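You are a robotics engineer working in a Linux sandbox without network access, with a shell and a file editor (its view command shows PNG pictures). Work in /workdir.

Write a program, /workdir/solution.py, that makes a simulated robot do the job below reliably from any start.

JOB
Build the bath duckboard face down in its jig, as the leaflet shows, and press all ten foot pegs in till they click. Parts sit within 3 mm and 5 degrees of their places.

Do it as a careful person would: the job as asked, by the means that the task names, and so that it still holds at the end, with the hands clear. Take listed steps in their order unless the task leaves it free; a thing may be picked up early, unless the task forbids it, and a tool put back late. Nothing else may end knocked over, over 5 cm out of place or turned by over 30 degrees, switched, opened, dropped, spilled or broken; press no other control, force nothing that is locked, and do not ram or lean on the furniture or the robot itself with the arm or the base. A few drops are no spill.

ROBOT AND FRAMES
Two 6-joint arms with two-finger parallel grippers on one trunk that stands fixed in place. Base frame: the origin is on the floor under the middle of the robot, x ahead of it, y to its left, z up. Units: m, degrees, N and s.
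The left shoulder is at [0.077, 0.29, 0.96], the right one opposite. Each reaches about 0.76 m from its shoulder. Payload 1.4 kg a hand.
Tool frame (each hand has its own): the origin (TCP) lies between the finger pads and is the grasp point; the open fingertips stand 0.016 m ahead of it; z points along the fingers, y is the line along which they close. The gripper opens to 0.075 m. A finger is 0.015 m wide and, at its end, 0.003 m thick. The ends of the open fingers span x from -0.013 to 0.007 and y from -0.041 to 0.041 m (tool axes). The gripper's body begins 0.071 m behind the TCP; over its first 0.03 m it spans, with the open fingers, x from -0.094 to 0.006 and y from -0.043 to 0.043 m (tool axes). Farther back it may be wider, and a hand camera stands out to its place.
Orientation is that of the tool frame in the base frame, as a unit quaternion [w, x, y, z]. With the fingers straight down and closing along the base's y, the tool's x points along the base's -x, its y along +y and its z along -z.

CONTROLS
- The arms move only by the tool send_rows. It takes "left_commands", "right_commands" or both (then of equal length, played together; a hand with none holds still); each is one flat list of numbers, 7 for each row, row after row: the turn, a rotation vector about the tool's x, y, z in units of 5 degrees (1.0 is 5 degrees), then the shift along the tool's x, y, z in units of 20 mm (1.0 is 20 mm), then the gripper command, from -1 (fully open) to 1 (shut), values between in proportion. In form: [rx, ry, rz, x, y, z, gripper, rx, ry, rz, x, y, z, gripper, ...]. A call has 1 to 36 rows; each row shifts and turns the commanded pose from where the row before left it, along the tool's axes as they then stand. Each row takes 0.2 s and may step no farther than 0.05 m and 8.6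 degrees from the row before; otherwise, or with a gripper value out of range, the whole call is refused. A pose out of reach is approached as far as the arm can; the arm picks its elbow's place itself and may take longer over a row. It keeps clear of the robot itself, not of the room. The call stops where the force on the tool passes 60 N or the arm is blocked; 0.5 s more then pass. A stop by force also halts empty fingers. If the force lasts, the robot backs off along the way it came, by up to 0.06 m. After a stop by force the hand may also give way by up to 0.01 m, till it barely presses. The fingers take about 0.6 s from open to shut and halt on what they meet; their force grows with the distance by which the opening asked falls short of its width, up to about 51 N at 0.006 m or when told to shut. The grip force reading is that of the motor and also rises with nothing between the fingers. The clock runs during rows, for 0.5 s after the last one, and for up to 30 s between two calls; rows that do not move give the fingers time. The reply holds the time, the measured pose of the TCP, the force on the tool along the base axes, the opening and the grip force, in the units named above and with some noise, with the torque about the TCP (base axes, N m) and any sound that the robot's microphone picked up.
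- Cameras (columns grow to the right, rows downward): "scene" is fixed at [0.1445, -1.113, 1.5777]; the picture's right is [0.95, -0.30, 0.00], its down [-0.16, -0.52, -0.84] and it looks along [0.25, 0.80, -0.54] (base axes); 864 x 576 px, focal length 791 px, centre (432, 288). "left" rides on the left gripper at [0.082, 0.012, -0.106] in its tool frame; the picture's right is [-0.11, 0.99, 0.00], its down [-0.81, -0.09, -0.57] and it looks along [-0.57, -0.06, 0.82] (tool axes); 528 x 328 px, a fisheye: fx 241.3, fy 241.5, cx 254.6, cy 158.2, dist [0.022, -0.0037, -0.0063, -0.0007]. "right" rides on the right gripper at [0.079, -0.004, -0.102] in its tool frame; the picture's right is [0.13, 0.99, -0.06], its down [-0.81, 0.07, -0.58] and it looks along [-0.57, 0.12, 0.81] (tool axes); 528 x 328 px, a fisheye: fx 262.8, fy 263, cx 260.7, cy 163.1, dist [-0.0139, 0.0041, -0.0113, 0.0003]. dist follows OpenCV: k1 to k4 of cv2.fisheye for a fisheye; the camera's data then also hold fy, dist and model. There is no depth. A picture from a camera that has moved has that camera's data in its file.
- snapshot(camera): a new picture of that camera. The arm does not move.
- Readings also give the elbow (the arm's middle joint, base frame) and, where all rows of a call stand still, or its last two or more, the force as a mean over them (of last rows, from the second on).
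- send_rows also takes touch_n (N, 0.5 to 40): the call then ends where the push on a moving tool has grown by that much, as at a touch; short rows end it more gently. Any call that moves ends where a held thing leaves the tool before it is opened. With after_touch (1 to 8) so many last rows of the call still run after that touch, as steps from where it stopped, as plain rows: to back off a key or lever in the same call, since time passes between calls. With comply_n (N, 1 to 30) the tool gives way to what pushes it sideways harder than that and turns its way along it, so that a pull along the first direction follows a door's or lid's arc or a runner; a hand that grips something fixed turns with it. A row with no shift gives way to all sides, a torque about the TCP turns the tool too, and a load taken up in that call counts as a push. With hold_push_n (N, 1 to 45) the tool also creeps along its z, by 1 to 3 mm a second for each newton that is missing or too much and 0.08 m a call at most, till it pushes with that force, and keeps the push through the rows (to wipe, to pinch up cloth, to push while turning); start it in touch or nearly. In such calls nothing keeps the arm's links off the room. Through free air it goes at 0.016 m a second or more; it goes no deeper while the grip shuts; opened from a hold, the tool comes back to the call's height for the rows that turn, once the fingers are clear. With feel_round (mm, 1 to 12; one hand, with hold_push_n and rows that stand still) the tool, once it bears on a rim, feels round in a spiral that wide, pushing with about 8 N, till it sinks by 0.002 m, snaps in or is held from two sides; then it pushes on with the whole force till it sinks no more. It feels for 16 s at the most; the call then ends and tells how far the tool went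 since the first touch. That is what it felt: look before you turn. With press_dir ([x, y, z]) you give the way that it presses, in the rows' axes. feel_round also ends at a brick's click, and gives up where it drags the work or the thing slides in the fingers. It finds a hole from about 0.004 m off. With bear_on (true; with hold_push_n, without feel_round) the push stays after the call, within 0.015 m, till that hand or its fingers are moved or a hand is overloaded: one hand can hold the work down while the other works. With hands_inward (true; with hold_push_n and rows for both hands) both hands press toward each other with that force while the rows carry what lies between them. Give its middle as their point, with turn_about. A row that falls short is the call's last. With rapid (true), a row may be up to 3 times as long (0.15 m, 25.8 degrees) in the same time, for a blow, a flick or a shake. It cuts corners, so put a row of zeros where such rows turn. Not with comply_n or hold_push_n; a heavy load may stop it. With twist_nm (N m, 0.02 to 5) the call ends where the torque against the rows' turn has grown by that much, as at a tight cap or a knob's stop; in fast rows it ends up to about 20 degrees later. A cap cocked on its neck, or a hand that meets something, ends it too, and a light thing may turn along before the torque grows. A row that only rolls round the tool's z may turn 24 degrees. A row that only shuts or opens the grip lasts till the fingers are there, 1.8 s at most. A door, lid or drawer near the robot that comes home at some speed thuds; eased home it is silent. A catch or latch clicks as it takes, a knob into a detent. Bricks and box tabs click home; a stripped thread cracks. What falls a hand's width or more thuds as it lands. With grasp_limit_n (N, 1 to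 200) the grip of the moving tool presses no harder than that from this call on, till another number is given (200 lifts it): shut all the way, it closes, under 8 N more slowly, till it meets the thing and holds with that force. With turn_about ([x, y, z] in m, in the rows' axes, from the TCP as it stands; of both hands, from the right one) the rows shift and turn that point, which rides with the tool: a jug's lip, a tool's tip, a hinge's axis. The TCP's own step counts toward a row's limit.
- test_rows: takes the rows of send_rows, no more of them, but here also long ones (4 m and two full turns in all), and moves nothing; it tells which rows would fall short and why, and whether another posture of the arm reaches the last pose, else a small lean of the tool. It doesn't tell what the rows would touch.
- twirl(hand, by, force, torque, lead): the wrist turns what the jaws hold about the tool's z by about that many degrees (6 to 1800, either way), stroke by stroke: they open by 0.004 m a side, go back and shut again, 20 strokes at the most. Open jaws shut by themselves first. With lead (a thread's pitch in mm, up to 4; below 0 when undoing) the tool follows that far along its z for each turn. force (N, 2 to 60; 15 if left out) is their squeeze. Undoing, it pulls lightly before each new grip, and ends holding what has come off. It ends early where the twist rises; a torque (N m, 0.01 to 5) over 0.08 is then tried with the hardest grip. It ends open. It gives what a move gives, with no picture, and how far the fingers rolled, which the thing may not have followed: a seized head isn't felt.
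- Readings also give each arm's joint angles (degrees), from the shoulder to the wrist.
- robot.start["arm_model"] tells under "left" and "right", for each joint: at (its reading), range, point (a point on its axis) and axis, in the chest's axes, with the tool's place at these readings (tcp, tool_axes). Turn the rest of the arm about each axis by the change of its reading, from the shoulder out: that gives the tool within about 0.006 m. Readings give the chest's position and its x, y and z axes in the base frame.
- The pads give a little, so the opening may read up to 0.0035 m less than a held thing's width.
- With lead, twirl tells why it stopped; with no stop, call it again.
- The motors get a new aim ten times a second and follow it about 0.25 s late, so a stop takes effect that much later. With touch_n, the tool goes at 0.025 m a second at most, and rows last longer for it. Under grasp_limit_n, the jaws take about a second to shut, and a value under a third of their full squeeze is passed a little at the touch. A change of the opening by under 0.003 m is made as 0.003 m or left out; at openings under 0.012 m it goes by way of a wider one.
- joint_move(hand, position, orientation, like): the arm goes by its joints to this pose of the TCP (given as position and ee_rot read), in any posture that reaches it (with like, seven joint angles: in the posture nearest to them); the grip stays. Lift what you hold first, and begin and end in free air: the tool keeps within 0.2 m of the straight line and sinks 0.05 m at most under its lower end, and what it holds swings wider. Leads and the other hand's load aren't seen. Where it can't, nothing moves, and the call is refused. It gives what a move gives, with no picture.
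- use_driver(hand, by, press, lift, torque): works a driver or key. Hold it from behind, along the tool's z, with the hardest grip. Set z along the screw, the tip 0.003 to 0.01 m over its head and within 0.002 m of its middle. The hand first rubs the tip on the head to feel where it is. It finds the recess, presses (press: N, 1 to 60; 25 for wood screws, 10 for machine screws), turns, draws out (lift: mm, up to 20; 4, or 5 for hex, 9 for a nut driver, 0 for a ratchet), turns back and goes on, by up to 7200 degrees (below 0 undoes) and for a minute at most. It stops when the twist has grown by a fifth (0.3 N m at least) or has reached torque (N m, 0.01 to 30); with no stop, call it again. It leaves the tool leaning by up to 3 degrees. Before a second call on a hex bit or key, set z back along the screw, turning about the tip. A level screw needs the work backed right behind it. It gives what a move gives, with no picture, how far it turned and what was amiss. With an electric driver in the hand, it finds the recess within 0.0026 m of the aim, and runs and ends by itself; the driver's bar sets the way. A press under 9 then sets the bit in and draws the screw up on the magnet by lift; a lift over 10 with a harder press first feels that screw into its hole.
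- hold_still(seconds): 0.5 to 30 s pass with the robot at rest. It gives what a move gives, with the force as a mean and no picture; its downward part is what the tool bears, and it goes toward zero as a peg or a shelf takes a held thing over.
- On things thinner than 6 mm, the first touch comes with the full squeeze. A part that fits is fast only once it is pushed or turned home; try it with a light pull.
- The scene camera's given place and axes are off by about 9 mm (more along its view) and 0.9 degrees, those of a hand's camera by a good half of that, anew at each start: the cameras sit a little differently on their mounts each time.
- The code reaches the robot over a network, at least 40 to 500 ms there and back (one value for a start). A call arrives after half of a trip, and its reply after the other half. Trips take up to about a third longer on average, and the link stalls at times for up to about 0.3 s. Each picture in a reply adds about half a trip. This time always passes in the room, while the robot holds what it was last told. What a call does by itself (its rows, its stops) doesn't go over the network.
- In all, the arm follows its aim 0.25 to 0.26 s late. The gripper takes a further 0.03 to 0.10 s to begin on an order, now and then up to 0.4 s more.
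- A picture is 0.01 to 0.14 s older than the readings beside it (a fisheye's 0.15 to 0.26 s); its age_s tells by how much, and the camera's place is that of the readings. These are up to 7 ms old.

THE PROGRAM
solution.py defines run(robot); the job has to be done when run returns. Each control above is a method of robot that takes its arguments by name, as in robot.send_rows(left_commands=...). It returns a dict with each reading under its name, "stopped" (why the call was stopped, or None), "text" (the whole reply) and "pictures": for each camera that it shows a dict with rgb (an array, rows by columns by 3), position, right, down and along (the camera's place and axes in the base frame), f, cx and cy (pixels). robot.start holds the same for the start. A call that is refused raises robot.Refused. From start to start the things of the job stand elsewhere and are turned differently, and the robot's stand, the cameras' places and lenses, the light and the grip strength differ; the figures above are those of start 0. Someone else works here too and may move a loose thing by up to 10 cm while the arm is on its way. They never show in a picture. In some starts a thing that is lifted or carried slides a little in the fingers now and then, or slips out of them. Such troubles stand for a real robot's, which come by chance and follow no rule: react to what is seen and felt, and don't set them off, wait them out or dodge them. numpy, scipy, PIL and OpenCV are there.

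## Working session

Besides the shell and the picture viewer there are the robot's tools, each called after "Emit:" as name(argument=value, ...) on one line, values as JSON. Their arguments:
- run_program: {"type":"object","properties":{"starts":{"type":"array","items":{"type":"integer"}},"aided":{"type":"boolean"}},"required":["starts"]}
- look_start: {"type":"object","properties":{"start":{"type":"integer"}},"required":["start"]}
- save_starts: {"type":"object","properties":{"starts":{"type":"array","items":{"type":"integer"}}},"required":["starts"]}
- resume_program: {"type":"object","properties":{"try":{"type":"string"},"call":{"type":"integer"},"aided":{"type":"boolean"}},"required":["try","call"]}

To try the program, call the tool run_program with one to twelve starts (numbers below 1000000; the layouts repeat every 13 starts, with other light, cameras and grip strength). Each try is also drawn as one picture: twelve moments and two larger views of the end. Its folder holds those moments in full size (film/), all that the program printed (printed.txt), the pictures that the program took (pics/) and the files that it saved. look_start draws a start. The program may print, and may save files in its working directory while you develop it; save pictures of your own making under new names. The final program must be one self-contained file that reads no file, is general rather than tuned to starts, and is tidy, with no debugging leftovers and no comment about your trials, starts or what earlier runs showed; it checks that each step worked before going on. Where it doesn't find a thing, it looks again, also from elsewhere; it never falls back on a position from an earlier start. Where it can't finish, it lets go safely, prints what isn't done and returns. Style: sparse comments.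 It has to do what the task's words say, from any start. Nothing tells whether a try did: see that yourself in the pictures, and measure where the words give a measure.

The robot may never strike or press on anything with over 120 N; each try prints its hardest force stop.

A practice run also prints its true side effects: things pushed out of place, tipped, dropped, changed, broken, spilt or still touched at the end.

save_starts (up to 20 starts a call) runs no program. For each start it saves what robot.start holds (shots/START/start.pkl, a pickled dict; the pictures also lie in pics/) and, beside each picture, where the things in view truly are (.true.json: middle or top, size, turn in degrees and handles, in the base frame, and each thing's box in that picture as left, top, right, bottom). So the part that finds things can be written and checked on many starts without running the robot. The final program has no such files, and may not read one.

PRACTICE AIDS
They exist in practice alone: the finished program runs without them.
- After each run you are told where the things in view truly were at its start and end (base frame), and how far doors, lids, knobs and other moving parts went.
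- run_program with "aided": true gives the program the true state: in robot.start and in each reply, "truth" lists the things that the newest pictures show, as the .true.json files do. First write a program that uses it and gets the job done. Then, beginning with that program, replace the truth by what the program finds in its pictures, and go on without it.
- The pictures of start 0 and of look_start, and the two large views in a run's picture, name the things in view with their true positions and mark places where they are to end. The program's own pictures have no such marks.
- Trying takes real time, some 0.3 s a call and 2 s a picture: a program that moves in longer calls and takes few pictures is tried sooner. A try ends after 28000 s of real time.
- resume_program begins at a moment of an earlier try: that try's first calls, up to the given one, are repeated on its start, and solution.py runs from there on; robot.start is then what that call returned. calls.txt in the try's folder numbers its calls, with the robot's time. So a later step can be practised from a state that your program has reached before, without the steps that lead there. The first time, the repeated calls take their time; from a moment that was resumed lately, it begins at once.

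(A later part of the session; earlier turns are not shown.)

```bash
cd /workdir && cat src/find.py src/fit.py
```

```text
def from_above(view, z, cell):
    """The work area redrawn from above: its points, colours and where the view shows it."""
    points = np.stack(np.meshgrid(np.arange(0.15, 0.85, cell), np.arange(-0.65, 0.8, cell), [z], indexing="ij"), -1)[:, :, 0]
    uv = view.project(points)
    return points, sample(view.rgb, uv), sample(view.usable, uv) > 0.99


def peaks(score, size, floor):
    cells = np.argwhere((score == ndimage.maximum_filter(score, size)) & (score > floor))
    return tuple(cells[np.argsort(-score[tuple(cells.T)])].T)


def disc(size):
    return cv2.getStructuringElement(cv2.MORPH_ELLIPSE, (size, size))


def darkness(rgb):
    """By what share each cell is darker than what lies round it."""
    grey = rgb[..., :2].mean(2) + 10
    return np.minimum(1 - grey / cv2.morphologyEx(grey, cv2.MORPH_CLOSE, disc(9)), 0.4)


def match_marks(view, z, marked, clear, period, keep, measure=darkness):
    """Poses at which some points fall on marks and the clear ones do not."""
    cell = 0.003
    points, rgb, shown = from_above(view, z, cell)
    marks = cv2.GaussianBlur(measure(rgb) * shown, (0, 0), 0.8)
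    found = []
    for yaw in np.arange(0, period, 2.5 * DEG):
        kernel = np.zeros((121, 121), np.float32)
        for spots, weight in ((marked, 1), (clear, -1)):
            np.add.at(kernel, tuple(np.int32(np.round(spots @ about(2, yaw).T / cell + 60)).T[:2]), weight / len(spots))
        score = cv2.filter2D(marks, -1, kernel, borderType=cv2.BORDER_CONSTANT)
        best = np.unravel_index(score.argmax(), score.shape)
        found.append((score[best], pose(about(2, yaw), points[best])))
    return [T for _, T in sorted(found, key=lambda entry: -entry[0])[:keep]]


def find_jig(view, level, scale):
    fits = []
    for size in (scale - 0.02, scale + 0.02):
        shape = jig_shape(size)
        grid = np.mgrid[-0.128:0.129:0.004, -0.112:0.113:0.004, 0.003:0.004].reshape(3, -1).T * size
        gap = (np.abs(grid[:, None] - shape.boxes[1:, :3]) - shape.boxes[1:, 3:]).max(2).min(1)
        for T in match_marks(view, level + PLATE * size, grid[gap < 0], grid[(gap > 0.005) & (gap < 0.03)], np.pi, 2):
            fits.append(search(view, shape, T, [1.5, 1.5, 2, 6, 6, 6], count=500))
    return max(fits, key=merit)


def find_block(view, level, scale):
    """The best fit of the pegs' block; its support also counts how even its top is and how dark its holes are."""
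    def rated(found):
        top, marks = (view.project(apply(found.T, points)) for points in (between, holes[:, None] + 0.003 * ring))
        top, marks = (np.log(sample(view.rgb, uv) + 10)[shown] for uv, shown in (
            (top, sample(view.usable, top) > 0.99), (marks, sample(view.usable, marks).min(1) > 0.99)))
        if len(marks) < 4 or len(top) < 20:
            return found._replace(support=0.0)
        even = (np.abs(top - np.median(top, 0)).max(1) < 0.2).mean()
        dark = ((marks - np.median(top, 0)).mean(2).min(1) < -0.15).mean()
        return found._replace(support=found.support * min(even / 0.65, dark / 0.8, 1))

    shape, holes, ring = drilled_shape(scale, BLOCK, []), BLOCK_HOLES * scale, about(2, np.arange(8) * np.pi / 4)[:, 0]
    between = (holes[:, None] + 0.018 * ring).reshape(-1, 3)
    fits = [rated(search(view, shape, T @ shift([step, 0, 0]), [0.7, 0.7, 3, 5, 5, 4], count=300))
            for T in match_marks(view, level + BLOCK[2], holes, between, 2 * np.pi, 6) for step in (-0.046, 0, 0.046)]
    return max(fits, key=merit)


def dark_spots(view, z):
    """Where a view has small round marks that may be holes."""
    points, rgb, shown = from_above(view, z, 0.0015)
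    grey = cv2.GaussianBlur(rgb[..., 0], (0, 0), 1.0) + 10
    ring = cv2.circle(np.zeros((13, 13), np.uint8), (6, 6), 5, 1)
    score = (1 - grey / cv2.erode(grey, ring)) * cv2.erode(np.uint8(shown), ring)
    return points[peaks(score, 7, 0.15)][:80]


def hole_rows(spots, holes):
    """Poses of a bar at which two, or of a longer row at least three, of its holes fall on spots."""
    poses = []
    a, b = spots[np.array(np.triu_indices(len(spots), 1))]
    for first, last in itertools.combinations(holes, 2):
        for k in np.flatnonzero(np.abs(norm(b - a, axis=1) / (last - first) - 1) < 0.07):
            row = a[k] + np.outer((holes - first) / (last - first), b[k] - a[k])
            T = pose(about(2, np.arctan2(*(b[k] - a[k])[1::-1]) % np.pi), row.mean(0))
            hits = (norm(row[:, None] - spots, axis=2).min(1) < 0.004).sum()
            if hits >= min(len(holes), 3) and not any(np.allclose(T, other, atol=[0.05] * 3 + [0.004]) for other in poses):
                poses.append(T)
    return poses


def find_bars(view, scale, heights):
    """The slats and battens that a view shows, the clearest first; some are the same bar read differently."""
    rated = []
    for z in heights:
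        spots = dark_spots(view, z)
        for kind, holes in (("slat", SLAT_HOLES), ("batten", BATTEN_HOLES)):
            shape = bar_shape(scale, kind)
            for T in hole_rows(spots, scale * holes[:, 0]):
                found = fit(view, shape, T, [3, 1.5, 1.5, 4, 4, 5], reaches=(3, 2, 2))
                if found.support > 0.75 and found.count > 0.62 * len(shape.rows):
                    rated.append((merit(found), kind, found))
    return [(kind, found) for _, kind, found in sorted(rated, key=lambda entry: -entry[0])]


def same_bar(first, second):
    T = inv(first) @ second
    return abs(T[0, 3]) < 0.18 and abs(T[1, 3]) < 0.016 and abs(T[0, 0]) > 0.98


def find_plain_bar(view, kind, scale, z, known):
    """The best fit of a bar that shows no holes, and which of its faces is up."""
    def warmth(rgb):
        tint = np.log(rgb + 10) @ np.float32([1, -0.6 if kind == "slat" else -1, 0])
        return np.minimum(cv2.morphologyEx(tint, cv2.MORPH_TOPHAT, disc(19)), 0.25)

    axis, guesses, rated = np.outer(np.linspace(-0.11, 0.11, 45), [scale, 0, 0]), [], []
    beside, elsewhere = np.r_[axis + [0, 0.03, 0], axis - [0, 0.03, 0]], view.without(known, 1)
    for T in match_marks(elsewhere, z, axis, beside, np.pi, 40, warmth):
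        if len(guesses) < 4 and not any(same_bar(T, other) for other in guesses):
            guesses.append(T)
    for T, (face, end) in itertools.product(guesses, ((1, 0), (2, 0) if kind == "slat" else (1, np.pi))):
        shape = bar_shape(scale, kind, face)
        found = search(view, shape, T @ spin(end), [2, 1, 2, 10, 5, 6])
        uv = view.project(apply(found.T, 0.9 * axis))
        shades = np.log(sample(view.rgb, uv) + 10)[sample(elsewhere.usable, uv) > 0.99]
        wooden = len(shades) > 25 and np.median(shades @ [1, 0, -1]) > 0.15 and np.percentile(np.abs(np.diff(shades.T)), 90) < 0.08
        rated.append((found._replace(support=merit(found) / len(shape.rows) * wooden), face))
    return max(rated, key=lambda entry: entry[0].support)


def upside_down(view, kind, T, scale):
    """Whether a slat shows no hole, or a batten the light and dark bands of its lugs."""
    zones = SLAT_HOLES[:, 0] if kind == "slat" else BATTEN_HOLES[1:, 0] - PITCH / 2
    x, y = np.mgrid[-0.011:0.011:23j, -1:1:8j].reshape(2, -1)
    points = np.stack(np.broadcast_arrays(zones[:, None] + x, y * (0.002 if kind == "slat" else 0.007), 0), -1)
    uv = view.project(apply(T, scale * points))
    shades = np.log(sample(view.rgb, uv).mean(2) + 10).reshape(-1, 23, 8).mean(2)[sample(view.usable, uv).min(1) > 0.99]
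    steps = shades[:, 3:] - shades[:, :-3]
    marked = (np.minimum(steps.max(1), -steps.min(1)) > 0.07).sum()
    return marked == 0 < len(shades) if kind == "slat" else marked > 1


def round_heads(view, z):
    """Where a view has dark round things of the size of a peg's head."""
    cell = 0.0015
    points, rgb, shown = from_above(view, z, cell)
    green = cv2.GaussianBlur(np.log(rgb[..., 1] + 10), (0, 0), 1.0)
    slope = np.array(np.gradient(green))
    slope *= shown / (norm(slope, axis=0) + 0.015)
    outward = np.mgrid[-8:9, -8:9] * cell
    radius = norm(outward, axis=0) + 1e-9
    ring = np.exp(-((radius - HEAD_R) / 0.0012) ** 2)
    score = sum(cv2.filter2D(part, -1, axis / radius * ring / ring.sum()) for part, axis in zip(slope, outward))
    return points[peaks(score * shown, 7, 0.45)][:60]


def pale_shanks(view, z):
    """Middles and directions of short pale bars with something dark at an end."""
    cell = 0.0015
    points, rgb, shown = from_above(view, z, cell)
    blue, grey = (cv2.GaussianBlur(np.log(channel + 10), (0, 0), 0.8) for channel in (rgb[..., 2], rgb.mean(2)))
    cells = np.argwhere(cv2.morphologyEx(blue, cv2.MORPH_TOPHAT, np.ones((7, 7), np.uint8)) * shown > 0.15)[:20000]
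    score, yaws = np.zeros(shown.shape), np.zeros(shown.shape)
    for yaw in np.arange(36 * bool(len(cells))) * 10 * DEG:
        def at(image, spots):
            offsets = np.array(spots) * 0.001 / cell @ about(2, yaw)[:2, :2].T
            return sample(image, (cells + offsets[:, None])[..., ::-1])
        along = [(-6, 0), (0, 0), (6, 0)]
        beside = np.sort(at(blue, [(-4, 7), (5, 7), (-4, -7), (5, -7), (16, 0)]), 0)[-3:].mean(0)
        head = at(grey, [(-15, 0), (-15, 4), (-15, -4)]).mean(0)
        here = np.minimum(at(blue, along).min(0) - beside, at(grey, along).min(0) - head - 0.2)
        better = here > score[tuple(cells.T)]
        score[tuple(cells[better].T)], yaws[tuple(cells[better].T)] = here[better], yaw
    best = peaks(score, 9, 0.15)
    return list(zip(points[best], yaws[best]))[:60]


def resting(view, point, height, things, floor):
    """Where the sight line through a point is that high over the floor, or over a top that it meets."""
    spots = [(view.on_level(point, thing.place[2] + height), thing) for thing in things if thing.kind != "peg"]
    return [view.on_level(point, floor + height)] + [
        spot for spot, thing in spots if thing.shape.distance(apply(inv(thing.T), spot - height * UP)) < 0.003]


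def lying(head, yaw, scale):
    """Pose of a peg on its side, with its head at a point and its tip toward a heading."""
    return pose(about(2, yaw) @ about(1, -np.pi / 2), head - scale * HEAD_H / 2 * heading(yaw))


def stance(T):
    """1 for an upright peg, 0 for a lying one and -1 for one on its head."""
    return int(T[2, 2] / 0.8)


def peg_merit(view, shape, found, things):
    """How well a fitted peg shows: its edges, an evenly dark head and a pale shank."""
    eye = view.T[:3, 3]

    def shades(points):
        hidden = [thing.shape.hides(apply(inv(thing.T), eye), apply(inv(thing.T), points), 0.0005) for thing in things]
        uv = view.project(points)
        return np.log(sample(view.rgb, uv)[(sample(view.usable, uv) > 0.99) & ~np.any(hidden, 0)].mean(1) + 10)

    if found.count < 18:
        return 0.0
    middle, way = apply(found.T, HEAD), stance(found.T)
    across = unit(np.cross(middle - eye, view.T[:3, 0]))
    circle = about(2, np.arange(12) * 30 * DEG)[:, :2, 0] @ [across, np.cross(unit(middle - eye), across)]
    head = shades(middle + np.r_[0.0055 * circle, 0.003 * circle])
    ground = shades(middle + 0.0125 * circle + 0.02 * unit(eye - middle))
    shank = shades(apply(found.T, np.outer([-0.028, -0.024, -0.02], UP) * shape.scale))
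    if len(head) < 12 or len(ground) < 5:
        return 0.0
    dark = np.percentile(head, 60 + 25 * way)
    pale = 1.0 if way > 0 else np.median(shank) - dark if len(shank) else 0.0
    contrast = np.percentile(ground, 80) - dark + 0.6 * (way == 0)
    return found.support * min(pale / 0.45, contrast / 0.35, 1) - 0.1 * (way < 0)


def find_pegs(view, shape, level, things, mouths):
    """Fits of the pegs that stand in a hole or at the block, lie about or stand on their heads."""
    s = shape.scale
    guesses = [(shift(mouth + (HEAD_H + 0.007) * UP), [3, 3, 0.1, 1.2, 1.2, 5]) for mouth in mouths]
    for point, yaw in pale_shanks(view, level + 0.008):
        for middle, way in itertools.product(resting(view, point, s * HEAD_R, things, level - MAT / 3), (yaw, yaw + np.pi)):
            guesses.append((lying(middle - 0.016 * s * heading(way), way, s), [8, 6, 0.1, 3, 3, 3]))
    for top in round_heads(view, level + 0.004 + s * (PEG_L - HEAD_H / 2)) - s * HEAD:
        if any(thing.kind == "block" and thing.shape.distance(apply(inv(thing.T), top) * [1, 1, 0]) < 0.008 for thing in things):
            guesses.append((shift(top), [2, 2, 0.1, 3, 3, 1]))
    for point in round_heads(view, level + 0.01):
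        for middle in resting(view, point, s * HEAD_H / 2, things, level - MAT / 3):
            guesses.append((pose(about(0, np.pi), middle + s * HEAD), [2, 2, 0.1, 3, 3, 3]))
    rated, kept = [], []
    for T, spread in guesses:
        near = [thing for thing in things if thing.kind != "peg" and thing.shape.distance(apply(inv(thing.T), T[:3, 3])) < 0.08]
        found = fit(view, shape, T, spread, near, (4, 3, 2))
        if peg_merit(view, shape, found, near) > 0.4:
            found = search(view, shape, T, spread, near, 200)
            rated.append((peg_merit(view, shape, found, near), found._replace(information=found.information + inv(covariance(spread)))))
    for rating, found in sorted(rated, key=lambda entry: -entry[0] ** 2 * entry[1].count):
        least = np.interp(norm((found.T - view.T)[:3, 3]), [0.22, 0.36], [0.63, 0.75])
        if rating > least and 0.19 < found.T[0, 3] < 0.77 and not any(same_peg(view, found.T, other.T) for other in kept):
            kept.append(found._replace(support=rating))
    return kept


def same_peg(view, first, second):
    """Whether two poses of a peg cover each other in a view."""
    a, b = (view.on_level(apply(T, [HEAD] if stance(T) else [HEAD, 4 * HEAD]), first[2, 3]) for T in (first, second))
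    return norm(a[0] - b[0]) < 0.012 or norm(a[:, None] - b, axis=2).min() < 0.005


Fit = collections.namedtuple("Fit", "T step information support count")


def merit(found):
    return found.count * found.support


def trace(view, shape, T, others=()):
    """The edge samples that a view should show: points, pixels, outward normals and kinds."""
    eye = view.T[:3, 3]
    point, tangent, outward, kind = shape.outline(apply(inv(T), eye))
    uv, ahead, beside = view.project(apply(T, np.stack([point, point + 1e-4 * tangent, point + 1e-4 * outward])))
    normal = unit(ahead - uv + 1e-12)[:, ::-1] * [1, -1]
    normal *= np.sign((normal * (beside - uv)).sum(1))[:, None]
    keep = sample(view.usable, uv) > 0.99
    for other in others:
        if keep.any():
            back = inv(other.T)
            keep[keep] = ~other.shape.hides(apply(back, eye), apply(back @ T, point[keep]), [0.0005, 0.0005, -0.001])
    return point[keep], uv[keep], normal[keep], kind[keep]


def edge_offsets(view, uv, normal, kind, reach):
    """How far along each normal the picture has an edge of that kind, and whether it has one."""
    steps = np.arange(-reach - 1, reach + 1.01, 0.5)
    line = uv[:, None] + normal[:, None] * steps[:, None]
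    profile = sample(view.rgb, line)
    slope, steps = profile[:, 2:] - profile[:, :-2], steps[2:-2]
    slope = np.where(kind[:, None] == ANY, np.sqrt((slope ** 2).mean(2)), kind[:, None] * slope.mean(2))
    before, here, after = slope[:, :-2], slope[:, 1:-1], slope[:, 2:]
    peak = (here >= after) & (here > before) & (here > view.faintest) & (sample(view.usable, line[:, 2:-2]) > 0.5)
    best = np.arange(len(uv)), (peak * here * np.exp(-(steps / reach) ** 2)).argmax(1)
    curve = np.minimum(before[best] - 2 * here[best] + after[best], -1e-6)
    return (steps[best[1]] + 0.25 * (before[best] - after[best]) / curve) * peak[best], peak[best]


def covariance(spread):
    spread = np.asarray(spread, float)
    return spread if spread.ndim == 2 else np.diag((spread * ([DEG] * 3 + [0.001] * 3)) ** 2)


def fit(view, shape, T, spread, others=(), reaches=(5, 4, 3, 2, 2), step=np.zeros(6)):
    """Moves a shape onto its edges in a view; spread is the doubt about T (degrees and mm, own axes)."""
    prior = inv(covariance(spread))
    for reach in reaches:
        point, uv, normal, kind = trace(view, shape, T @ nudge(step), others)
        if len(point) < 8:
            return Fit(T, np.zeros(6), np.zeros((6, 6)), 0.0, 0)
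        offset, found = edge_offsets(view, uv, normal, kind, reach)
        turned = point @ rot(step[:3]).T
        moved = view.project(apply(T, turned + step[3:] + 1e-5 * np.eye(3)[:, None]))
        slope = ((moved - uv) * normal).sum(2).T / 1e-5
        J, change = np.c_[np.cross(turned, slope), slope], np.zeros(6)
        for width in (0.6, 0.4, 0.25, 0.25):
            weight = found / (1 + ((offset - J @ change) / (width * reach)) ** 2) ** 2 / 0.7 ** 2
            information = (J.T * weight) @ J
            change = np.linalg.solve(information + prior, (J.T * weight) @ offset - prior @ step)
        step = step + change
    agree = found & (np.abs(offset - J @ change) < 0.9)
    return Fit(T @ nudge(step), step, information, agree.mean(), int(agree.sum()))


def search(view, shape, T, spread, others=(), count=1500):
    """Like fit, for a pose that may be many pixels off."""
    soft = cv2.GaussianBlur(np.log(view.rgb.mean(2) + 10), (0, 0), 1.8)
    slope = np.dstack([cv2.Sobel(soft, cv2.CV_32F, 1, 0), cv2.Sobel(soft, cv2.CV_32F, 0, 1)])
    slope *= (view.usable / (norm(slope, axis=2) + 0.4))[..., None]
    point, _, normal, kind = trace(view, shape, T, others)
    if len(point) < 8:
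        return fit(view, shape, T, spread, others)
    rng = np.random.default_rng(0)
    some = rng.permutation(len(point))[:120]
    root = np.linalg.cholesky(covariance(spread))

    def scores(steps):
        moved = point[some] @ Rotation.from_rotvec(-steps[:, :3]).as_matrix() + steps[:, None, 3:]
        match = (sample(slope, view.project(apply(T, moved))) * normal[some]).sum(2)
        return np.where(kind[some] == ANY, np.abs(match), kind[some] * match).mean(1)

    steps = 1.2 * rng.normal(size=(count, 6)) @ root.T
    fits = [fit(view, shape, T, spread, others)]
    for step in steps[np.argsort(-scores(steps))[:4]]:
        for shrink in (0.3, 0.15):
            near = step + shrink * np.r_[np.zeros((1, 6)), rng.normal(size=(150, 6))] @ root.T
            step = near[scores(near).argmax()]
        fits.append(fit(view, shape, T, spread, others, step=step))
    return max(fits, key=merit)
```

```bash
cd /workdir && cat src/arm.py src/plan.py src/debug.py; cat sm.py show.py dev.py
```

```text
OPEN = 0.075
STIFFNESS = np.array([80, 80, 80, 10, 10, 10])
DITHER = np.array([0.52, 0.85, -0.72, 0.6, -0.55, 0.4]) * DEG
FRICTION = np.array([0.25, 1.0, 0.45, 0.35, 0.5, 0.3]) * DEG
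FADE = np.linspace(2.5, 0.9, 10)
LONGEST_LEAD, WIDEST_LEAD = 0.22, 37 * DEG  # a call that ends farther from its command counts as blocked
PADS = np.array([0.001, 0, 0.011])


class Failure(Exception):
    """A step did not work out."""


class Arm:
    """Moves one arm by true poses. A fading dither frees its joints from their friction."""

    def __init__(self, robot, side, belief):
        self.robot, self.side, self.belief = robot, side, belief
        self.q, self.bias, self.way = np.zeros(6), np.zeros(6), np.zeros(6)
        self.read(robot.start)
        self.aim = forward(side, self.q)
        self.opening, self.goal = OPEN, self.q
        self.held, self.hold, self.adrift, self.clicks = None, None, False, 0

    @property
    def T(self):
        return self.belief.hand(self.side, self.q, self.way)

    def motors(self, T):
        return self.belief.motors(self.side, T)

    def read(self, reply):
        angles = np.delete(reply[self.side + "_joint angles"], 2) - [0, 0, 0, 0, 90, 0]
        q = angles * DEG * ([-1, 1, 1, 1, 1, -1] if self.side == "left" else [1, 1, 1, 1, -1, 1])
        T, turn = forward(self.side, q), Rotation.from_quat(np.roll(reply[self.side + "_ee_rot"], -1))
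        error = np.r_[reply[self.side + "_position"] - T[:3, 3], rotvec(turn.as_matrix() @ T[:3, :3].T), np.zeros(6)]
        weight = np.repeat([8, 1, 1.3], [3, 3, 6])
        q += np.linalg.lstsq(np.r_[jacobian(self.side, q), np.eye(6)] * weight[:, None], error * weight, rcond=None)[0]
        self.belief.moved(self.side, np.abs(q - self.q).max())
        self.q, self.width, self.reply = q, reply[self.side + "_grip_width"], reply

    def send(self, commands, **options):
        """Plays joint commands as rows."""
        rows = []
        for q in commands:
            goal = forward(self.side, np.clip(q, LOWEST - 2 * DEG, HIGHEST + 2 * DEG))
            step = six(inv(self.aim) @ goal)
            for left in range(int(max(norm(step[:3]) / (8.4 * DEG), norm(step[3:]) / 0.048)) + 1, 0, -1):
                step = six(inv(self.aim) @ goal) / left
                self.aim = self.aim @ nudge(step)
                rows.append([*step[:3] / (5 * DEG), *step[3:] / 0.02, 1 - 2 * self.opening / OPEN])
        for first in range(0, len(rows), 36):
            self.read(self.robot.send_rows(**{self.side + "_commands": np.ravel(rows[first:first + 36]).tolist()}, **options))
            self.clicks += any(sound in self.reply["text"].partition("heard")[2] for sound in ("snap", "click"))
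            if self.reply["stopped"]:
                note("STOP", self.reply["stopped"])
                self.aim, self.goal, self.adrift = forward(self.side, self.q), self.q, True
                raise Failure(self.reply["stopped"])
            if "out of reach" in self.reply["text"]:
                self.resync()
                raise Failure("a pose was out of reach")

    def resync(self):
        """Makes the commanded pose, which a stop leaves in doubt, a known one again."""
        T = self.aim = forward(self.side, self.q)
        with contextlib.suppress(self.robot.Refused):
            self.read(self.robot.joint_move(hand=self.side, position=T[:3, 3].tolist(),
                                            orientation=np.roll(Rotation.from_matrix(T[:3, :3]).as_quat(), 1).tolist()))
        self.goal, self.bias, self.adrift = self.q, np.zeros(6), False

    def follow(self, path, shake=0.0, fade=True, load=0.0):
        """Runs along motor angles, with a dither on the way and one that fades at the end."""
        sizes = np.r_[np.full(len(path), shake), FADE if fade else [], 0]
        path = np.r_[path, [path[-1]] * (len(sizes) - len(path))]
        self.goal = path[-1]
        self.send(path - self.bias + load + np.outer(sizes * (-1) ** np.arange(len(sizes))[::-1], DITHER))
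        self.way = np.tanh((self.goal + load - self.q) / (0.3 * DEG)) * (not fade)

    def line(self, poses, pace):
        start, path = self.belief.hand(self.side, self.goal), []
        for T in poses:
            step = six(inv(start) @ T)
            count = int(max(norm(step[3:]), 0.15 * norm(step[:3])) / pace) + 1
            path += [start @ nudge(step * k / count) for k in range(1, count + 1)]
            start = T
        return self.motors(np.array(path))

    def glide(self, *poses, pace=0.004, fade=True, push=0.0):
        """Goes through poses in straight lines, bearing down by push newtons."""
        self.follow(self.line(poses, pace), 1.9, fade, -push * jacobian(self.side, self.q)[2] / STIFFNESS)

    def slide(self, T, pace=0.003):
        """Goes straight without a dither, the commands ahead by the joints' friction."""
        path = self.line([T], pace)
        self.way, self.goal = np.tanh((path[-1] - self.goal) / (0.15 * DEG)), path[-1]
        self.send(path - self.bias + FRICTION * self.way)

    def learn(self, gain):
        """In free air, takes note of how far the joints hang off their commands."""
        self.bias = np.clip(self.bias + gain * np.clip(self.q - self.goal, -DEG, DEG), -2 * DEG, 2 * DEG)

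    def settle(self, T):
        self.glide(T, pace=0.006)
        self.learn(0.3)

    def rise(self, height, pace=0.006):
        self.goal = self.q
        self.glide(self.T, shift(height * UP) @ self.T, pace=pace, fade=False)

    def lift(self, height):
        self.goal = self.q
        self.slide(shift(height * UP) @ self.T, 0.005)

    def bear(self, poses, forces, shake=0.0):
        """Presses down by each force for one row, at one pose or at one for each."""
        path = self.motors(poses) + np.zeros((len(forces), 1))
        J = np.array([jacobian(self.side, q, PADS)[:3] for q in path])
        leads = -np.c_[forces] * J[:, 2] / STIFFNESS
        sizes = np.max([norm(J @ leads[..., None], axis=1) / LONGEST_LEAD, leads[:, 1:4].sum(1, keepdims=True) / WIDEST_LEAD], 0)
        dither = np.outer(shake * (-1) ** np.arange(len(forces)), DITHER)
        self.goal = path[-1]
        self.send(np.r_[path + leads / np.maximum(sizes / 1.45, 1) + dither, (path + leads / np.maximum(sizes, 1))[-1:]] - self.bias)

    def grip(self, opening):
        self.opening = opening
        self.send([inverse(self.side, self.aim)] * (2 if opening else 5), grasp_limit_n=200)


class Thing:
    def __init__(self, kind, shape, T, face=0):
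        self.kind, self.shape, self.T, self.face = kind, shape, T, face
        self.doubt, self.sure = None, True

    @property
    def place(self):
        return self.T[:3, 3]

    def lumps(self):
        """Short convex pieces that together cover it."""
        pieces = []
        for box in self.shape.boxes:
            count = int(box[3] / 0.012) + 1
            pieces += [apply(self.T, box[:3] + box[3:] * ([2 * k + 1 - count, 0, 0] + CORNERS) / [count, 1, 1])
                       for k in range(count)]
        return pieces


def solid(size, T):
    shape = Shape()
    shape.box([0, 0, 0], size, ANY, 1.0)
    return Thing("furniture", shape.done(), T)


def hand_balls(width):
    """Points (tool frame) with radii that outline the hand, its camera and its wrist."""
    balls = []
    for z in (16, 12, 7, 2, -4, -11, -20, -30, -41, -52):
        back, thick = np.interp(-z, [-16, 11, 52], [-6, -30, -68]), np.interp(-z, [-16, 11, 52], [3, 7.7, 24.5])
        for x, y in itertools.product(np.linspace(7, back, 3 if z > 5 else 5), (0, thick)):
            balls += [[x, side * (500 * width + y), z, 0 if z > 0 else 2] for side in (-1, 1)]
    balls += [[x, y, -73, 7] for x in (-92, -45, 4) for y in np.linspace(-45, 45, 7)]
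    balls += [[79, y, -120, 22] for y in (-6, 14)] + [[40, 0, -135, 12], [-44, 0, -120, 45], [-44, 0, -190, 50]]
    return np.array(balls) / 1000


def clearance(poses, balls, things, floor):
    """Least distance of the balls from the things and the floor, for each pose."""
    points = apply(poses, balls[:, :3])
    gaps = np.minimum(points[..., 2] - floor, 0.1)
    for thing in things:
        local = apply(inv(thing.T), points)
        near = (np.abs(local) < (np.abs(thing.shape.boxes[:, :3]) + thing.shape.boxes[:, 3:]).max(0) + 0.07).all(-1)
        gaps[near] = np.minimum(gaps[near], thing.shape.distance(local[near]))
    return (gaps - balls[:, 3]).min(-1, initial=0.1)


def strain(arm, poses, lift=0.04):
    """A cost that grows near the joints' limits, at these poses and just above them."""
    room = np.inf
    for q in (arm.motors(poses), arm.motors(shift(lift * UP) @ poses)):
        room = np.minimum(room, np.minimum(q - LOWEST, HIGHEST - q))
    cost = (np.maximum(1 - room / (np.array([10, 10, 22, 10, 15, 15]) * DEG), 0) ** 2).sum(-1)
    return np.where(room.min(-1) > 1.5 * DEG, 2 * cost, np.inf)


def crowding(gap, wanted=0.003):
    return np.where(gap > -0.0015, 3 * np.maximum(1 - gap / wanted, 0) ** 2, np.inf)


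def cheapest(costs, extra):
    """Index and cost of the best choice; the dear extra cost is worked out only as far as needed."""
    order = np.argsort(costs)[:np.isfinite(costs).sum()]
    best, least = None, np.inf
    for first in range(0, min(len(order), 3000), 100):
        some = order[first:first + 100]
        if costs[some[0]] >= least:
            break
        total = costs[some] + extra(some)
        if total.min() < least:
            best, least = some[total.argmin()], total.min()
    return best, least


def choices(*axes):
    return [axis.ravel() for axis in np.meshgrid(*axes, indexing="ij")]


def fingertips(width):
    return np.array([[x, side * width / 2, 0.016] for x in (-0.005, 0.007) for side in (-1, 1)])


def tips_at(R, middle, lowest, width):
    """Tool poses with the pads' ends over a point and the lowest fingertip corner at a height."""
    T = pose(R, middle - R @ PADS)
    T[..., 2, 3] = lowest - (R[..., 2, :] @ fingertips(width).T).min(-1)
    return T


import json, pickle, time, traceback, os
U6 = np.array([1 / DEG] * 3 + [1e3] * 3)
KEPT, CALLS, PENDING = [], [0, 0], []
def fmt(x):
    if isinstance(x, (float, np.floating)): return f'{x:.2f}'
    if isinstance(x, (np.ndarray, list, tuple)) and np.asarray(x).dtype.kind in 'fib': return '[' + ' '.join(f'{v:.1f}' if abs(v) >= 1 else f'{v:.2f}' for v in np.ravel(x)) + ']'
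    return str(x)
NOTES = open('notes.txt', 'w') if 'runs' in os.getcwd() or not os.path.exists('dev.py') else None
def note(*a):
    print(f'c{CALLS[0]} t{CALLS[1]:.0f} p{len(KEPT) + len(PENDING) - 1}', *map(fmt, a), file=NOTES, flush=True)
TRUTH = []
def true(name, point):
    near = [np.array(t['centre']) for t in TRUTH if name in t['name']]
    return min(near, key=lambda c: norm(c - point)) * 1000 if near else ''
def flush():
    for bench, view in PENDING:
        v = copy.copy(view); v.rgb = np.uint8(v.rgb + .5); v.usable = np.packbits(v.usable > .5)
        KEPT.append((v, [(t.kind, t.T.copy()) for t in bench.things if t.kind != 'furniture'], bench.scale, bench.level, {a.side: (a.T, a.width) for a in bench.arms}))
    PENDING.clear()
def keep(bench, view):
    flush(); PENDING.append((bench, view))
class Spy:
    def __init__(s, robot): s.r = robot; s.start = robot.start; s.Refused = robot.Refused
    def __getattr__(s, name):
        def call(**kw):
            flush(); CALLS[0] += 1
            reply = getattr(s.r, name)(**kw)
            CALLS[1] = reply.get('clock', CALLS[1]); TRUTH[:] = reply.get('truth') or []
            for line in reply.get('text', '').split('\n'):
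                if name != 'snapshot' and not line.startswith(('clock', 'left_', 'right_', 'chest', 'left joints', 'right joints', 'stops so')): note('SAID', line)
            return reply
        return call
def checkpoint(bench, name):
    robot = bench.robot; bench.robot = None; sweep = bench.sweep; bench.sweep = None
    for a in bench.arms: a.robot = None
    pickle.dump(flat(bench), open(f'{name}.pkl', 'wb')); note('CHECKPOINT', name)
    bench.robot = robot; bench.sweep = sweep
    for a in bench.arms: a.robot = robot
def flat(x, seen=None):
    seen = {} if seen is None else seen
    if id(x) in seen: return seen[id(x)]
    if type(x).__name__ in globals() and hasattr(x, '__dict__'):
        d = seen[id(x)] = {'__class__': type(x).__name__}; d.update({k: flat(v, seen) for k, v in vars(x).items()}); return d
    if type(x) is dict: return {k: flat(v, seen) for k, v in x.items()}
    if isinstance(x, (list, tuple)): return [flat(v, seen) for v in x]
    return x
def unflat(x, seen=None):
    seen = {} if seen is None else seen
    if id(x) in seen: return seen[id(x)]
    if isinstance(x, dict) and '__class__' in x:
        o = seen[id(x)] = object.__new__(globals()[x['__class__']]); vars(o).update({k: unflat(v, seen) for k, v in x.items() if k != '__class__'}); return o
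    if type(x) is dict: return {k: unflat(v, seen) for k, v in x.items()}
    if isinstance(x, list): return [unflat(v, seen) for v in x]
    return x
def restore(robot, path):
    bench = unflat(pickle.load(open(path, 'rb'))); bench.robot = robot
    for a in bench.arms: a.robot = robot
    if robot: robot.start = {'pictures': {c: dict(json.load(open(os.path.dirname(path) + f'/pics/000_{c}.json')), rgb=cv2.imread(os.path.dirname(path) + f'/pics/000_{c}.png')[..., ::-1]) for c in ('scene', 'left', 'right')}}
    for k, v in dict(jig_lost=False, berths=[]).items(): vars(bench).setdefault(k, v)
    for a in bench.arms: vars(a).setdefault('clicks', 0)
    for t in bench.things: vars(t).setdefault('face', 0)
    return bench
def run(robot, inner=globals().get('run')):
    t0 = time.time(); c0 = time.process_time()
    try: inner(Spy(robot))
    except Exception: note(traceback.format_exc()); print(traceback.format_exc()[-500:])
    finally:
        flush(); pickle.dump(flat(KEPT), open('kept.pkl', 'wb')); note('real', time.time() - t0, 'cpu', time.process_time() - c0)
# sm.py RUN START... : compact story of each try
import sys,re,glob
for s in sys.argv[2:]:
    out=[];tries=miss=0;push=None
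    for l in open(glob.glob(f'runs/{sys.argv[1]}_start{s}')[0]+'/notes.txt'):
        w=l.split()
        if len(w)<4 or not re.match(r'c\d+$',w[0]): out.append(l.strip()[:100]); continue
        k=w[3]; nums=lambda: [float(x) for x in re.findall(r'-?\d+\.?\d*',' '.join(w[4:]))]
        if k=='plan': out.append(f"\n {w[0]} {w[2]} {w[4][0]}{w[5]}{w[6][0]} {w[7]}" if not out or 'FAIL' in out[-1] else f"| {w[0]} {w[4][0]}{w[5]}{w[6][0]} {float(w[7]):.0f}"); miss=0
        elif k=='miss': miss+=1
        elif k=='LEFT': out.append(f"m{miss} z{nums()[5]:.1f}")
        elif k=='HOP': out.append(f"\n {w[0]} {w[2]} {w[4]}{w[8][0]} t{float(w[10]):.0f} l{float(w[12]):.0f} o{float(w[14]):.0f}>{w[15]}"); tries=0
        elif k=='closed' and len(w)==5: out.append(f"w{float(w[4]):.0f}")
        elif k=='try': tries+=1
        elif k=='push':
            if w[4]=='15': out.append(f"x{tries}"); first=None
            if w[-1]=='1': first=w[4]
            push=w[4]
        elif k=='eased': out.append(f"snap{first} z{nums()[2]:.1f}")
        elif k in('FAILED','STOP','MOVED','RESTLESS'): out.append(k+' '+' '.join(w[4:])[:50])
    t=' '.join(out); t=re.sub(r'(z-?\d+\.\d|w\d+) \n',r'\1 |',t)
    print('==',s,t)
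# show.py START|RUNDIR cols zoom [c(rop)|r(aw)|-] pic numbers...
from dev import *
K=kept(sys.argv[1]); z=float(sys.argv[3]); o=sys.argv[4]; ims=[]
for a in sys.argv[5:]:
  for i in (range(int(a.split(':')[0]),min(len(K),int(a.split(':')[1])+1)) if ':' in a else [int(a)]):
    v,th,s=K[i][:3]; im=draw(v,[] if 'r' in o else [(shape_of(k,s),T) for k,T in th],z)
    if v.dist is None: im=cv2.resize(im,None,fx=.57,fy=.57,interpolation=cv2.INTER_AREA)
    if 'c' in o: im=im[int(80*z):int(240*z),int(165*z):int(355*z)]
    im=im.copy(); cv2.putText(im,str(i),(4,20),0,.7,(0,255,0),2); ims.append(im)
mont(ims,'v/a.png',int(sys.argv[2]))
import pickle,json,glob,sys,os
for f in [f for f in 'kin cam shapes fit find belief arm plan world job pegs debug'.split() if os.path.exists(f'/workdir/src/{f}.py')]:
    exec(open(f'/workdir/src/{f}.py').read())
from mont import mont
np.set_printoptions(precision=4,suppress=True,linewidth=170)
def truth(s):
    th={}
    for c in ['scene','left','right']:
        for t in json.load(open(f'/workdir/shots/{s}/pics/000_{c}.true.json'))['things']: th[(t['name'],tuple(t['centre']))]=t
    return list(th.values())
def start(s): return pickle.load(open(f'/workdir/shots/{s}/start.pkl','rb'))
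def bgr(a): return np.ascontiguousarray(np.clip(a,0,255).astype(np.uint8)[...,::-1])
def tool0(st,side):
    m=st['arm_model'][side]
    return pose(Rotation.from_matrix(np.array(m['tool_axes']).T).as_matrix(), np.array(m['tcp']) + [0, 0, 0.96])
def survey(s):
    d=pickle.load(open(f'/workdir/runs/007_start{s}/log.pkl','rb'))
    return d['start'],[e for e in d['log'] if e['kind']=='pic']

def qread(r,side):
    a=np.array(r[side+'_joint angles'])[[0,1,3,4,5,6]]; a[4]-=90
    q=a*DEG*([-1,1,1,1,1,-1] if side=='left' else [1,1,1,1,-1,1])
    T=forward(side,q);J=jacobian(side,q); w=r[side+'_ee_rot']
    e=np.r_[(r[side+'_position']-T[:3,3])/1e-4,rotvec(Rotation.from_quat(w[1:]+w[:1]).as_matrix()@T[:3,:3].T)/8e-4,np.zeros(6)]
    return q+np.linalg.lstsq(np.r_[J[:3]/1e-4,J[3:]/8e-4,np.eye(6)/6e-4],e,rcond=None)[0]
def draw(v,items,k=2,mask=False):
    im=cv2.resize(bgr(v.rgb*(0.6+0.4*v.usable[...,None]) if mask else v.rgb),None,fx=k,fy=k,interpolation=cv2.INTER_CUBIC)
    for S,T in items:
        for u in (trace(v,S,T)[1]+0.5)*k-0.5: cv2.circle(im,tuple(int(round(x*8)) for x in u),8,(0,0,255),-1,cv2.LINE_AA,3)
    return im
def jig_truth(th):
    j=[t for t in th if 'jig' in t['name']][0]; s=(j['size'][0]+j['size'][1])/0.51
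    return pose(rot([0,0,j['yaw']*DEG]),j['centre'][:2]+[j['foot_top_z'][0]+0.010*s]),s
U6=np.array([1/DEG]*3+[1e3]*3)
def shape_of(kind,s):
    return {'jig':lambda:jig_shape(s),'slat':lambda:drilled_shape(s,SLAT,SLAT_HOLES),'batten':lambda:drilled_shape(s,BATTEN,BATTEN_HOLES),'block':lambda:drilled_shape(s,BLOCK,[]),'peg':lambda:PegShape(s)}[kind]()
def rundir(r): return sorted(glob.glob(f'/workdir/runs/*_start{r}'))[-1] if '_' not in str(r) else f'/workdir/runs/{r}'
def kept(r):
    K=unflat(pickle.load(open(rundir(r)+'/kept.pkl','rb')))
    class L:
        def __len__(s): return len(K)
        def __getitem__(s,i):
            v=copy.copy(K[i][0]); v.usable=np.float32(np.unpackbits(v.usable)).reshape(v.rgb.shape[:2]); v.rgb=np.float32(v.rgb); return [v]+K[i][1:]
    return L()
```

```bash
cd /workdir && cat src/shapes.py | sed -n 1,152p; python show.py 045_start140 1 2.4 r 18; ls -la v/a.png
```

```text
DARK, BRIGHT, ANY = 1, -1, 0
CORNERS = np.mgrid[-1:2:2, -1:2:2, -1:2:2].reshape(3, -1).T
PLATE, MAT = 0.010, 0.008
PITCH, SPAN = 0.042, 0.065
SLAT, BATTEN, BLOCK = (0.24, 0.032, 0.014), (0.224, 0.024, 0.018), (0.173, 0.126, 0.025)
NOTCH, BORE = 0.004, 0.00345
HEAD_R, HEAD_H, SHANK_R, PEG_L = 0.0085, 0.010, 0.003, 0.032
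HEAD = -HEAD_H / 2 * UP
SLAT_HOLES = np.array([[-SPAN, 0, 0], [SPAN, 0, 0]])
BATTEN_HOLES = np.array([[k * PITCH, 0, 0] for k in range(-2, 3)])
BLOCK_HOLES = np.array([[(k // 3 - 1.5) * 0.048, (1 - k % 3) * 0.048, 0] for k in range(10)])


class Shape:
    """Edge samples of a rigid thing, and the boxes it is made of. Its origin is the middle of its top."""

    def __init__(self, scale=1.0):
        self.scale, self.rows, self.boxes = scale, [], []

    def edge(self, a, b, faces, outward, kind, gap):
        length = norm(b - a)
        count = max(1, int(length / gap))
        margin = min(0.0025, 0.4 * length) / length
        for t in (np.linspace(margin, 1 - margin, count) if count > 1 else [0.5]):
            self.rows.append(np.concatenate([a + t * (b - a), (b - a) / length, *faces, outward, [kind]]))

    def box(self, centre, size, kind, gap, top_only=False):
        centre, half, axes = np.asarray(centre, float), np.asarray(size) / 2, np.eye(3)
        self.boxes.append(np.r_[centre, half])
        for k, i, j in ((0, 1, 2), (1, 0, 2), (2, 0, 1)):
            for a, b in itertools.product((-axes[i], axes[i]), (-axes[j], axes[j])):
                middle, along = centre + half * (a + b), half[k] * axes[k]
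                if not top_only:
                    self.edge(middle - along, middle + along, (a, b), a + b, kind, gap)
                elif b[2] > 0:
                    self.edge(middle - along, middle + along, (UP, -UP), a, kind, gap)

    def holes(self, centres, count):
        for centre, angle in itertools.product(centres, np.arange(count) * 2 * np.pi / count):
            out = heading(angle)
            self.rows.append(np.concatenate([centre + BORE * out, heading(angle + np.pi / 2), UP, -UP, out, [DARK]]))

    def done(self):
        self.rows, self.boxes = np.array(self.rows), np.reshape(self.boxes, (-1, 6)) * self.scale
        self.rows[:, :3] *= self.scale
        return self

    def outline(self, eye):
        """Points, tangents, outward directions and kinds of the edges that an eye sees."""
        point, tangent, a, b, outward, kind = np.split(self.rows, [3, 6, 9, 12, 15], axis=1)
        sight = eye - point
        keep = (sight * a).sum(1) * (sight * b).sum(1) < 0
        keep[keep] = ~self.hides(eye, point[keep], -1e-4)
        return point[keep], tangent[keep], outward[keep], kind[keep, 0]

    def hides(self, eye, points, grow):
        rays = points - eye
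        rays = np.where(np.abs(rays) < 1e-9, 1e-9, rays)[:, None]
        middle, half = (self.boxes[:, :3] - eye) / rays, (self.boxes[:, 3:] + grow) / np.abs(rays)
        enter, leave = (middle - half).max(2), (middle + half).min(2)
        return ((enter < leave) & (enter > 0) & (enter < 1)).any(1)

    def distance(self, points):
        beyond = np.abs(points[..., None, :] - self.boxes[:, :3]) - self.boxes[:, 3:]
        return (norm(np.maximum(beyond, 0), axis=-1) + np.minimum(beyond.max(-1), 0)).min(-1)


class PegShape(Shape):
    """A round head, and below it a shank with a ball end."""

    def __init__(self, scale):
        super().__init__(scale)
        self.boxes = scale * np.array([[0, 0, -HEAD_H / 2, 0.9 * HEAD_R, 0.9 * HEAD_R, HEAD_H / 2],
                                       [0, 0, -PEG_L / 2, SHANK_R, SHANK_R, PEG_L / 2]])

    def outline(self, eye):
        eye, rows = eye / self.scale, []
        across, ball = unit(np.cross(UP, eye) + 1e-9), (SHANK_R - PEG_L) * UP
        for z, face in ((0, 1), (-HEAD_H, -1)):
            for out in map(heading, np.arange(28) * np.pi / 14):
                point = HEAD_R * out + z * UP
                behind_shank = face < 0 and eye[2] < z and abs(point @ across) < SHANK_R + 0.001
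                if (eye - point) @ out * face * (eye[2] - z) < 0 and not behind_shank:
                    rows.append([*point, -out[1], out[0], 0, *(out + face * UP), DARK])
        for out in (across, -across):
            rows += [[*(HEAD_R * out - z * UP), *UP, *out, DARK] for z in np.linspace(0.2, 0.8, 4) * HEAD_H]
            for z in np.linspace(-HEAD_H - 0.003, ball[2], 9):
                point = SHANK_R * out + z * UP
                rows.append([*point, *UP, *out, ANY])
        onward = unit(np.cross(across, eye - ball))
        for angle in np.linspace(0.15, 0.85, 6) * np.pi:
            out = np.cos(angle) * across + np.sin(angle) * onward
            rows.append([*(ball + SHANK_R * out), *(np.cos(angle) * onward - np.sin(angle) * across), *out, ANY])
        point, tangent, outward, kind = np.split(np.array(rows), [3, 6, 9], axis=1)
        crossing = point + (eye - point) * (-HEAD_H - point[:, 2:]) / (eye[2] - point[:, 2:] + 1e-9)
        keep = (kind[:, 0] == DARK) | (eye[2] < -HEAD_H) | (np.hypot(*crossing.T[:2]) > HEAD_R + 0.001)
        return point[keep] * self.scale, tangent[keep], outward[keep], kind[keep, 0]


def jig_shape(scale):
    shape = Shape(scale)
    shape.box([0, 0, -PLATE / 2], [0.2682, 0.2382, PLATE], BRIGHT, 0.014, top_only=True)
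    for end in (-1, 1):
        shape.box([end * 0.125, 0, 0.00265], [0.0079, 0.1992, 0.0053], DARK, 0.012)
        for k in range(6):
            shape.box([end * 0.105, (k - 2.5) * PITCH, 0.00265], [0.0193, 0.0083, 0.0053], DARK, 0.0056)
        for side, pair in itertools.product((-1, 1), (-1, 1)):
            shape.box([end * SPAN + pair * 0.0165, side * 0.108, 0.0103], [0.0075, 0.009, 0.0206], DARK, 0.0044)
    return shape.done()


def drilled_shape(scale, size, holes):
    shape = Shape(scale)
    shape.box([0, 0, -size[2] / 2], size, ANY, 0.01, top_only=True)
    shape.holes(holes, 16 if len(holes) < 3 else 10)
    return shape.done()


def bar_shape(scale, kind, face=0):
    """A slat or a batten that lies the right way up (face 0), on its side (1) or upside down (2)."""
    (length, width, height), holes, notch = (SLAT, SLAT_HOLES, 0) if kind == "slat" else (BATTEN, BATTEN_HOLES, NOTCH)
    if face != 1:
        return drilled_shape(scale, (length, width, height - notch * face / 2), [] if face and not notch else holes)
    shape = Shape(scale)
    shape.box([0, 0, -width / 2], (length, height, width), ANY, 0.005, top_only=True)
    for row in shape.rows:
        if row[1] == -height / 2 and abs(wrap(row[0], PITCH)) < SLAT[1] / 2:
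            row[1] += notch
    return shape.done()


def finger_shape(width):
    shape = Shape()
    front = np.array([[7, -0.3, 16], [7, 2.8, 16], [7, 7.6, -10.9], [7, 19.0, -38.2]]) / 1000
    back = np.array([[-4.2, -0.4, 16], [-63.9, 2.95, -50]]) / 1000
    for mirror in np.array([[1, 1, 1], [1, -1, 1]]):
        for (a, b), outward, gap in ((front[:2], UP, 0.003), (front[1:3], [0, 1, 0], 0.0025),
                                     (front[2:], [0, 1, 0], 0.0028), (back, [0, -1, 0], 0.007)):
            a, b = ([a, b] + np.array([0, width / 2, 0])) * mirror
            shape.edge(a, b, (UP, -UP), outward * mirror, DARK, gap)
    return shape.done()


def hand_lumps(width):
    """The fingers and the gripper's body as convex point sets in the tool frame."""
    levels = [(0.016, -0.005, 0.003), (-0.011, -0.030, 0.0078), (-0.052, -0.068, 0.025), (-0.066, -0.085, 0.025)]
    rings = [np.array([[x, width / 2 + y, z] for x in np.linspace(0.007, back, 4) for y in (0, thick)])
             for z, back, thick in levels]
    lumps = [np.r_[a, b] * [1, side, 1] for a, b in zip(rings, rings[1:]) for side in (-1, 1)]
    return lumps + [np.mgrid[-0.094:0.007:4j, -0.055:0.055:5j, -0.11:-0.062:2j].reshape(3, -1).T]
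-rw-r--r-- 1 agent agent 1036557 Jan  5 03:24 v/a.png
```

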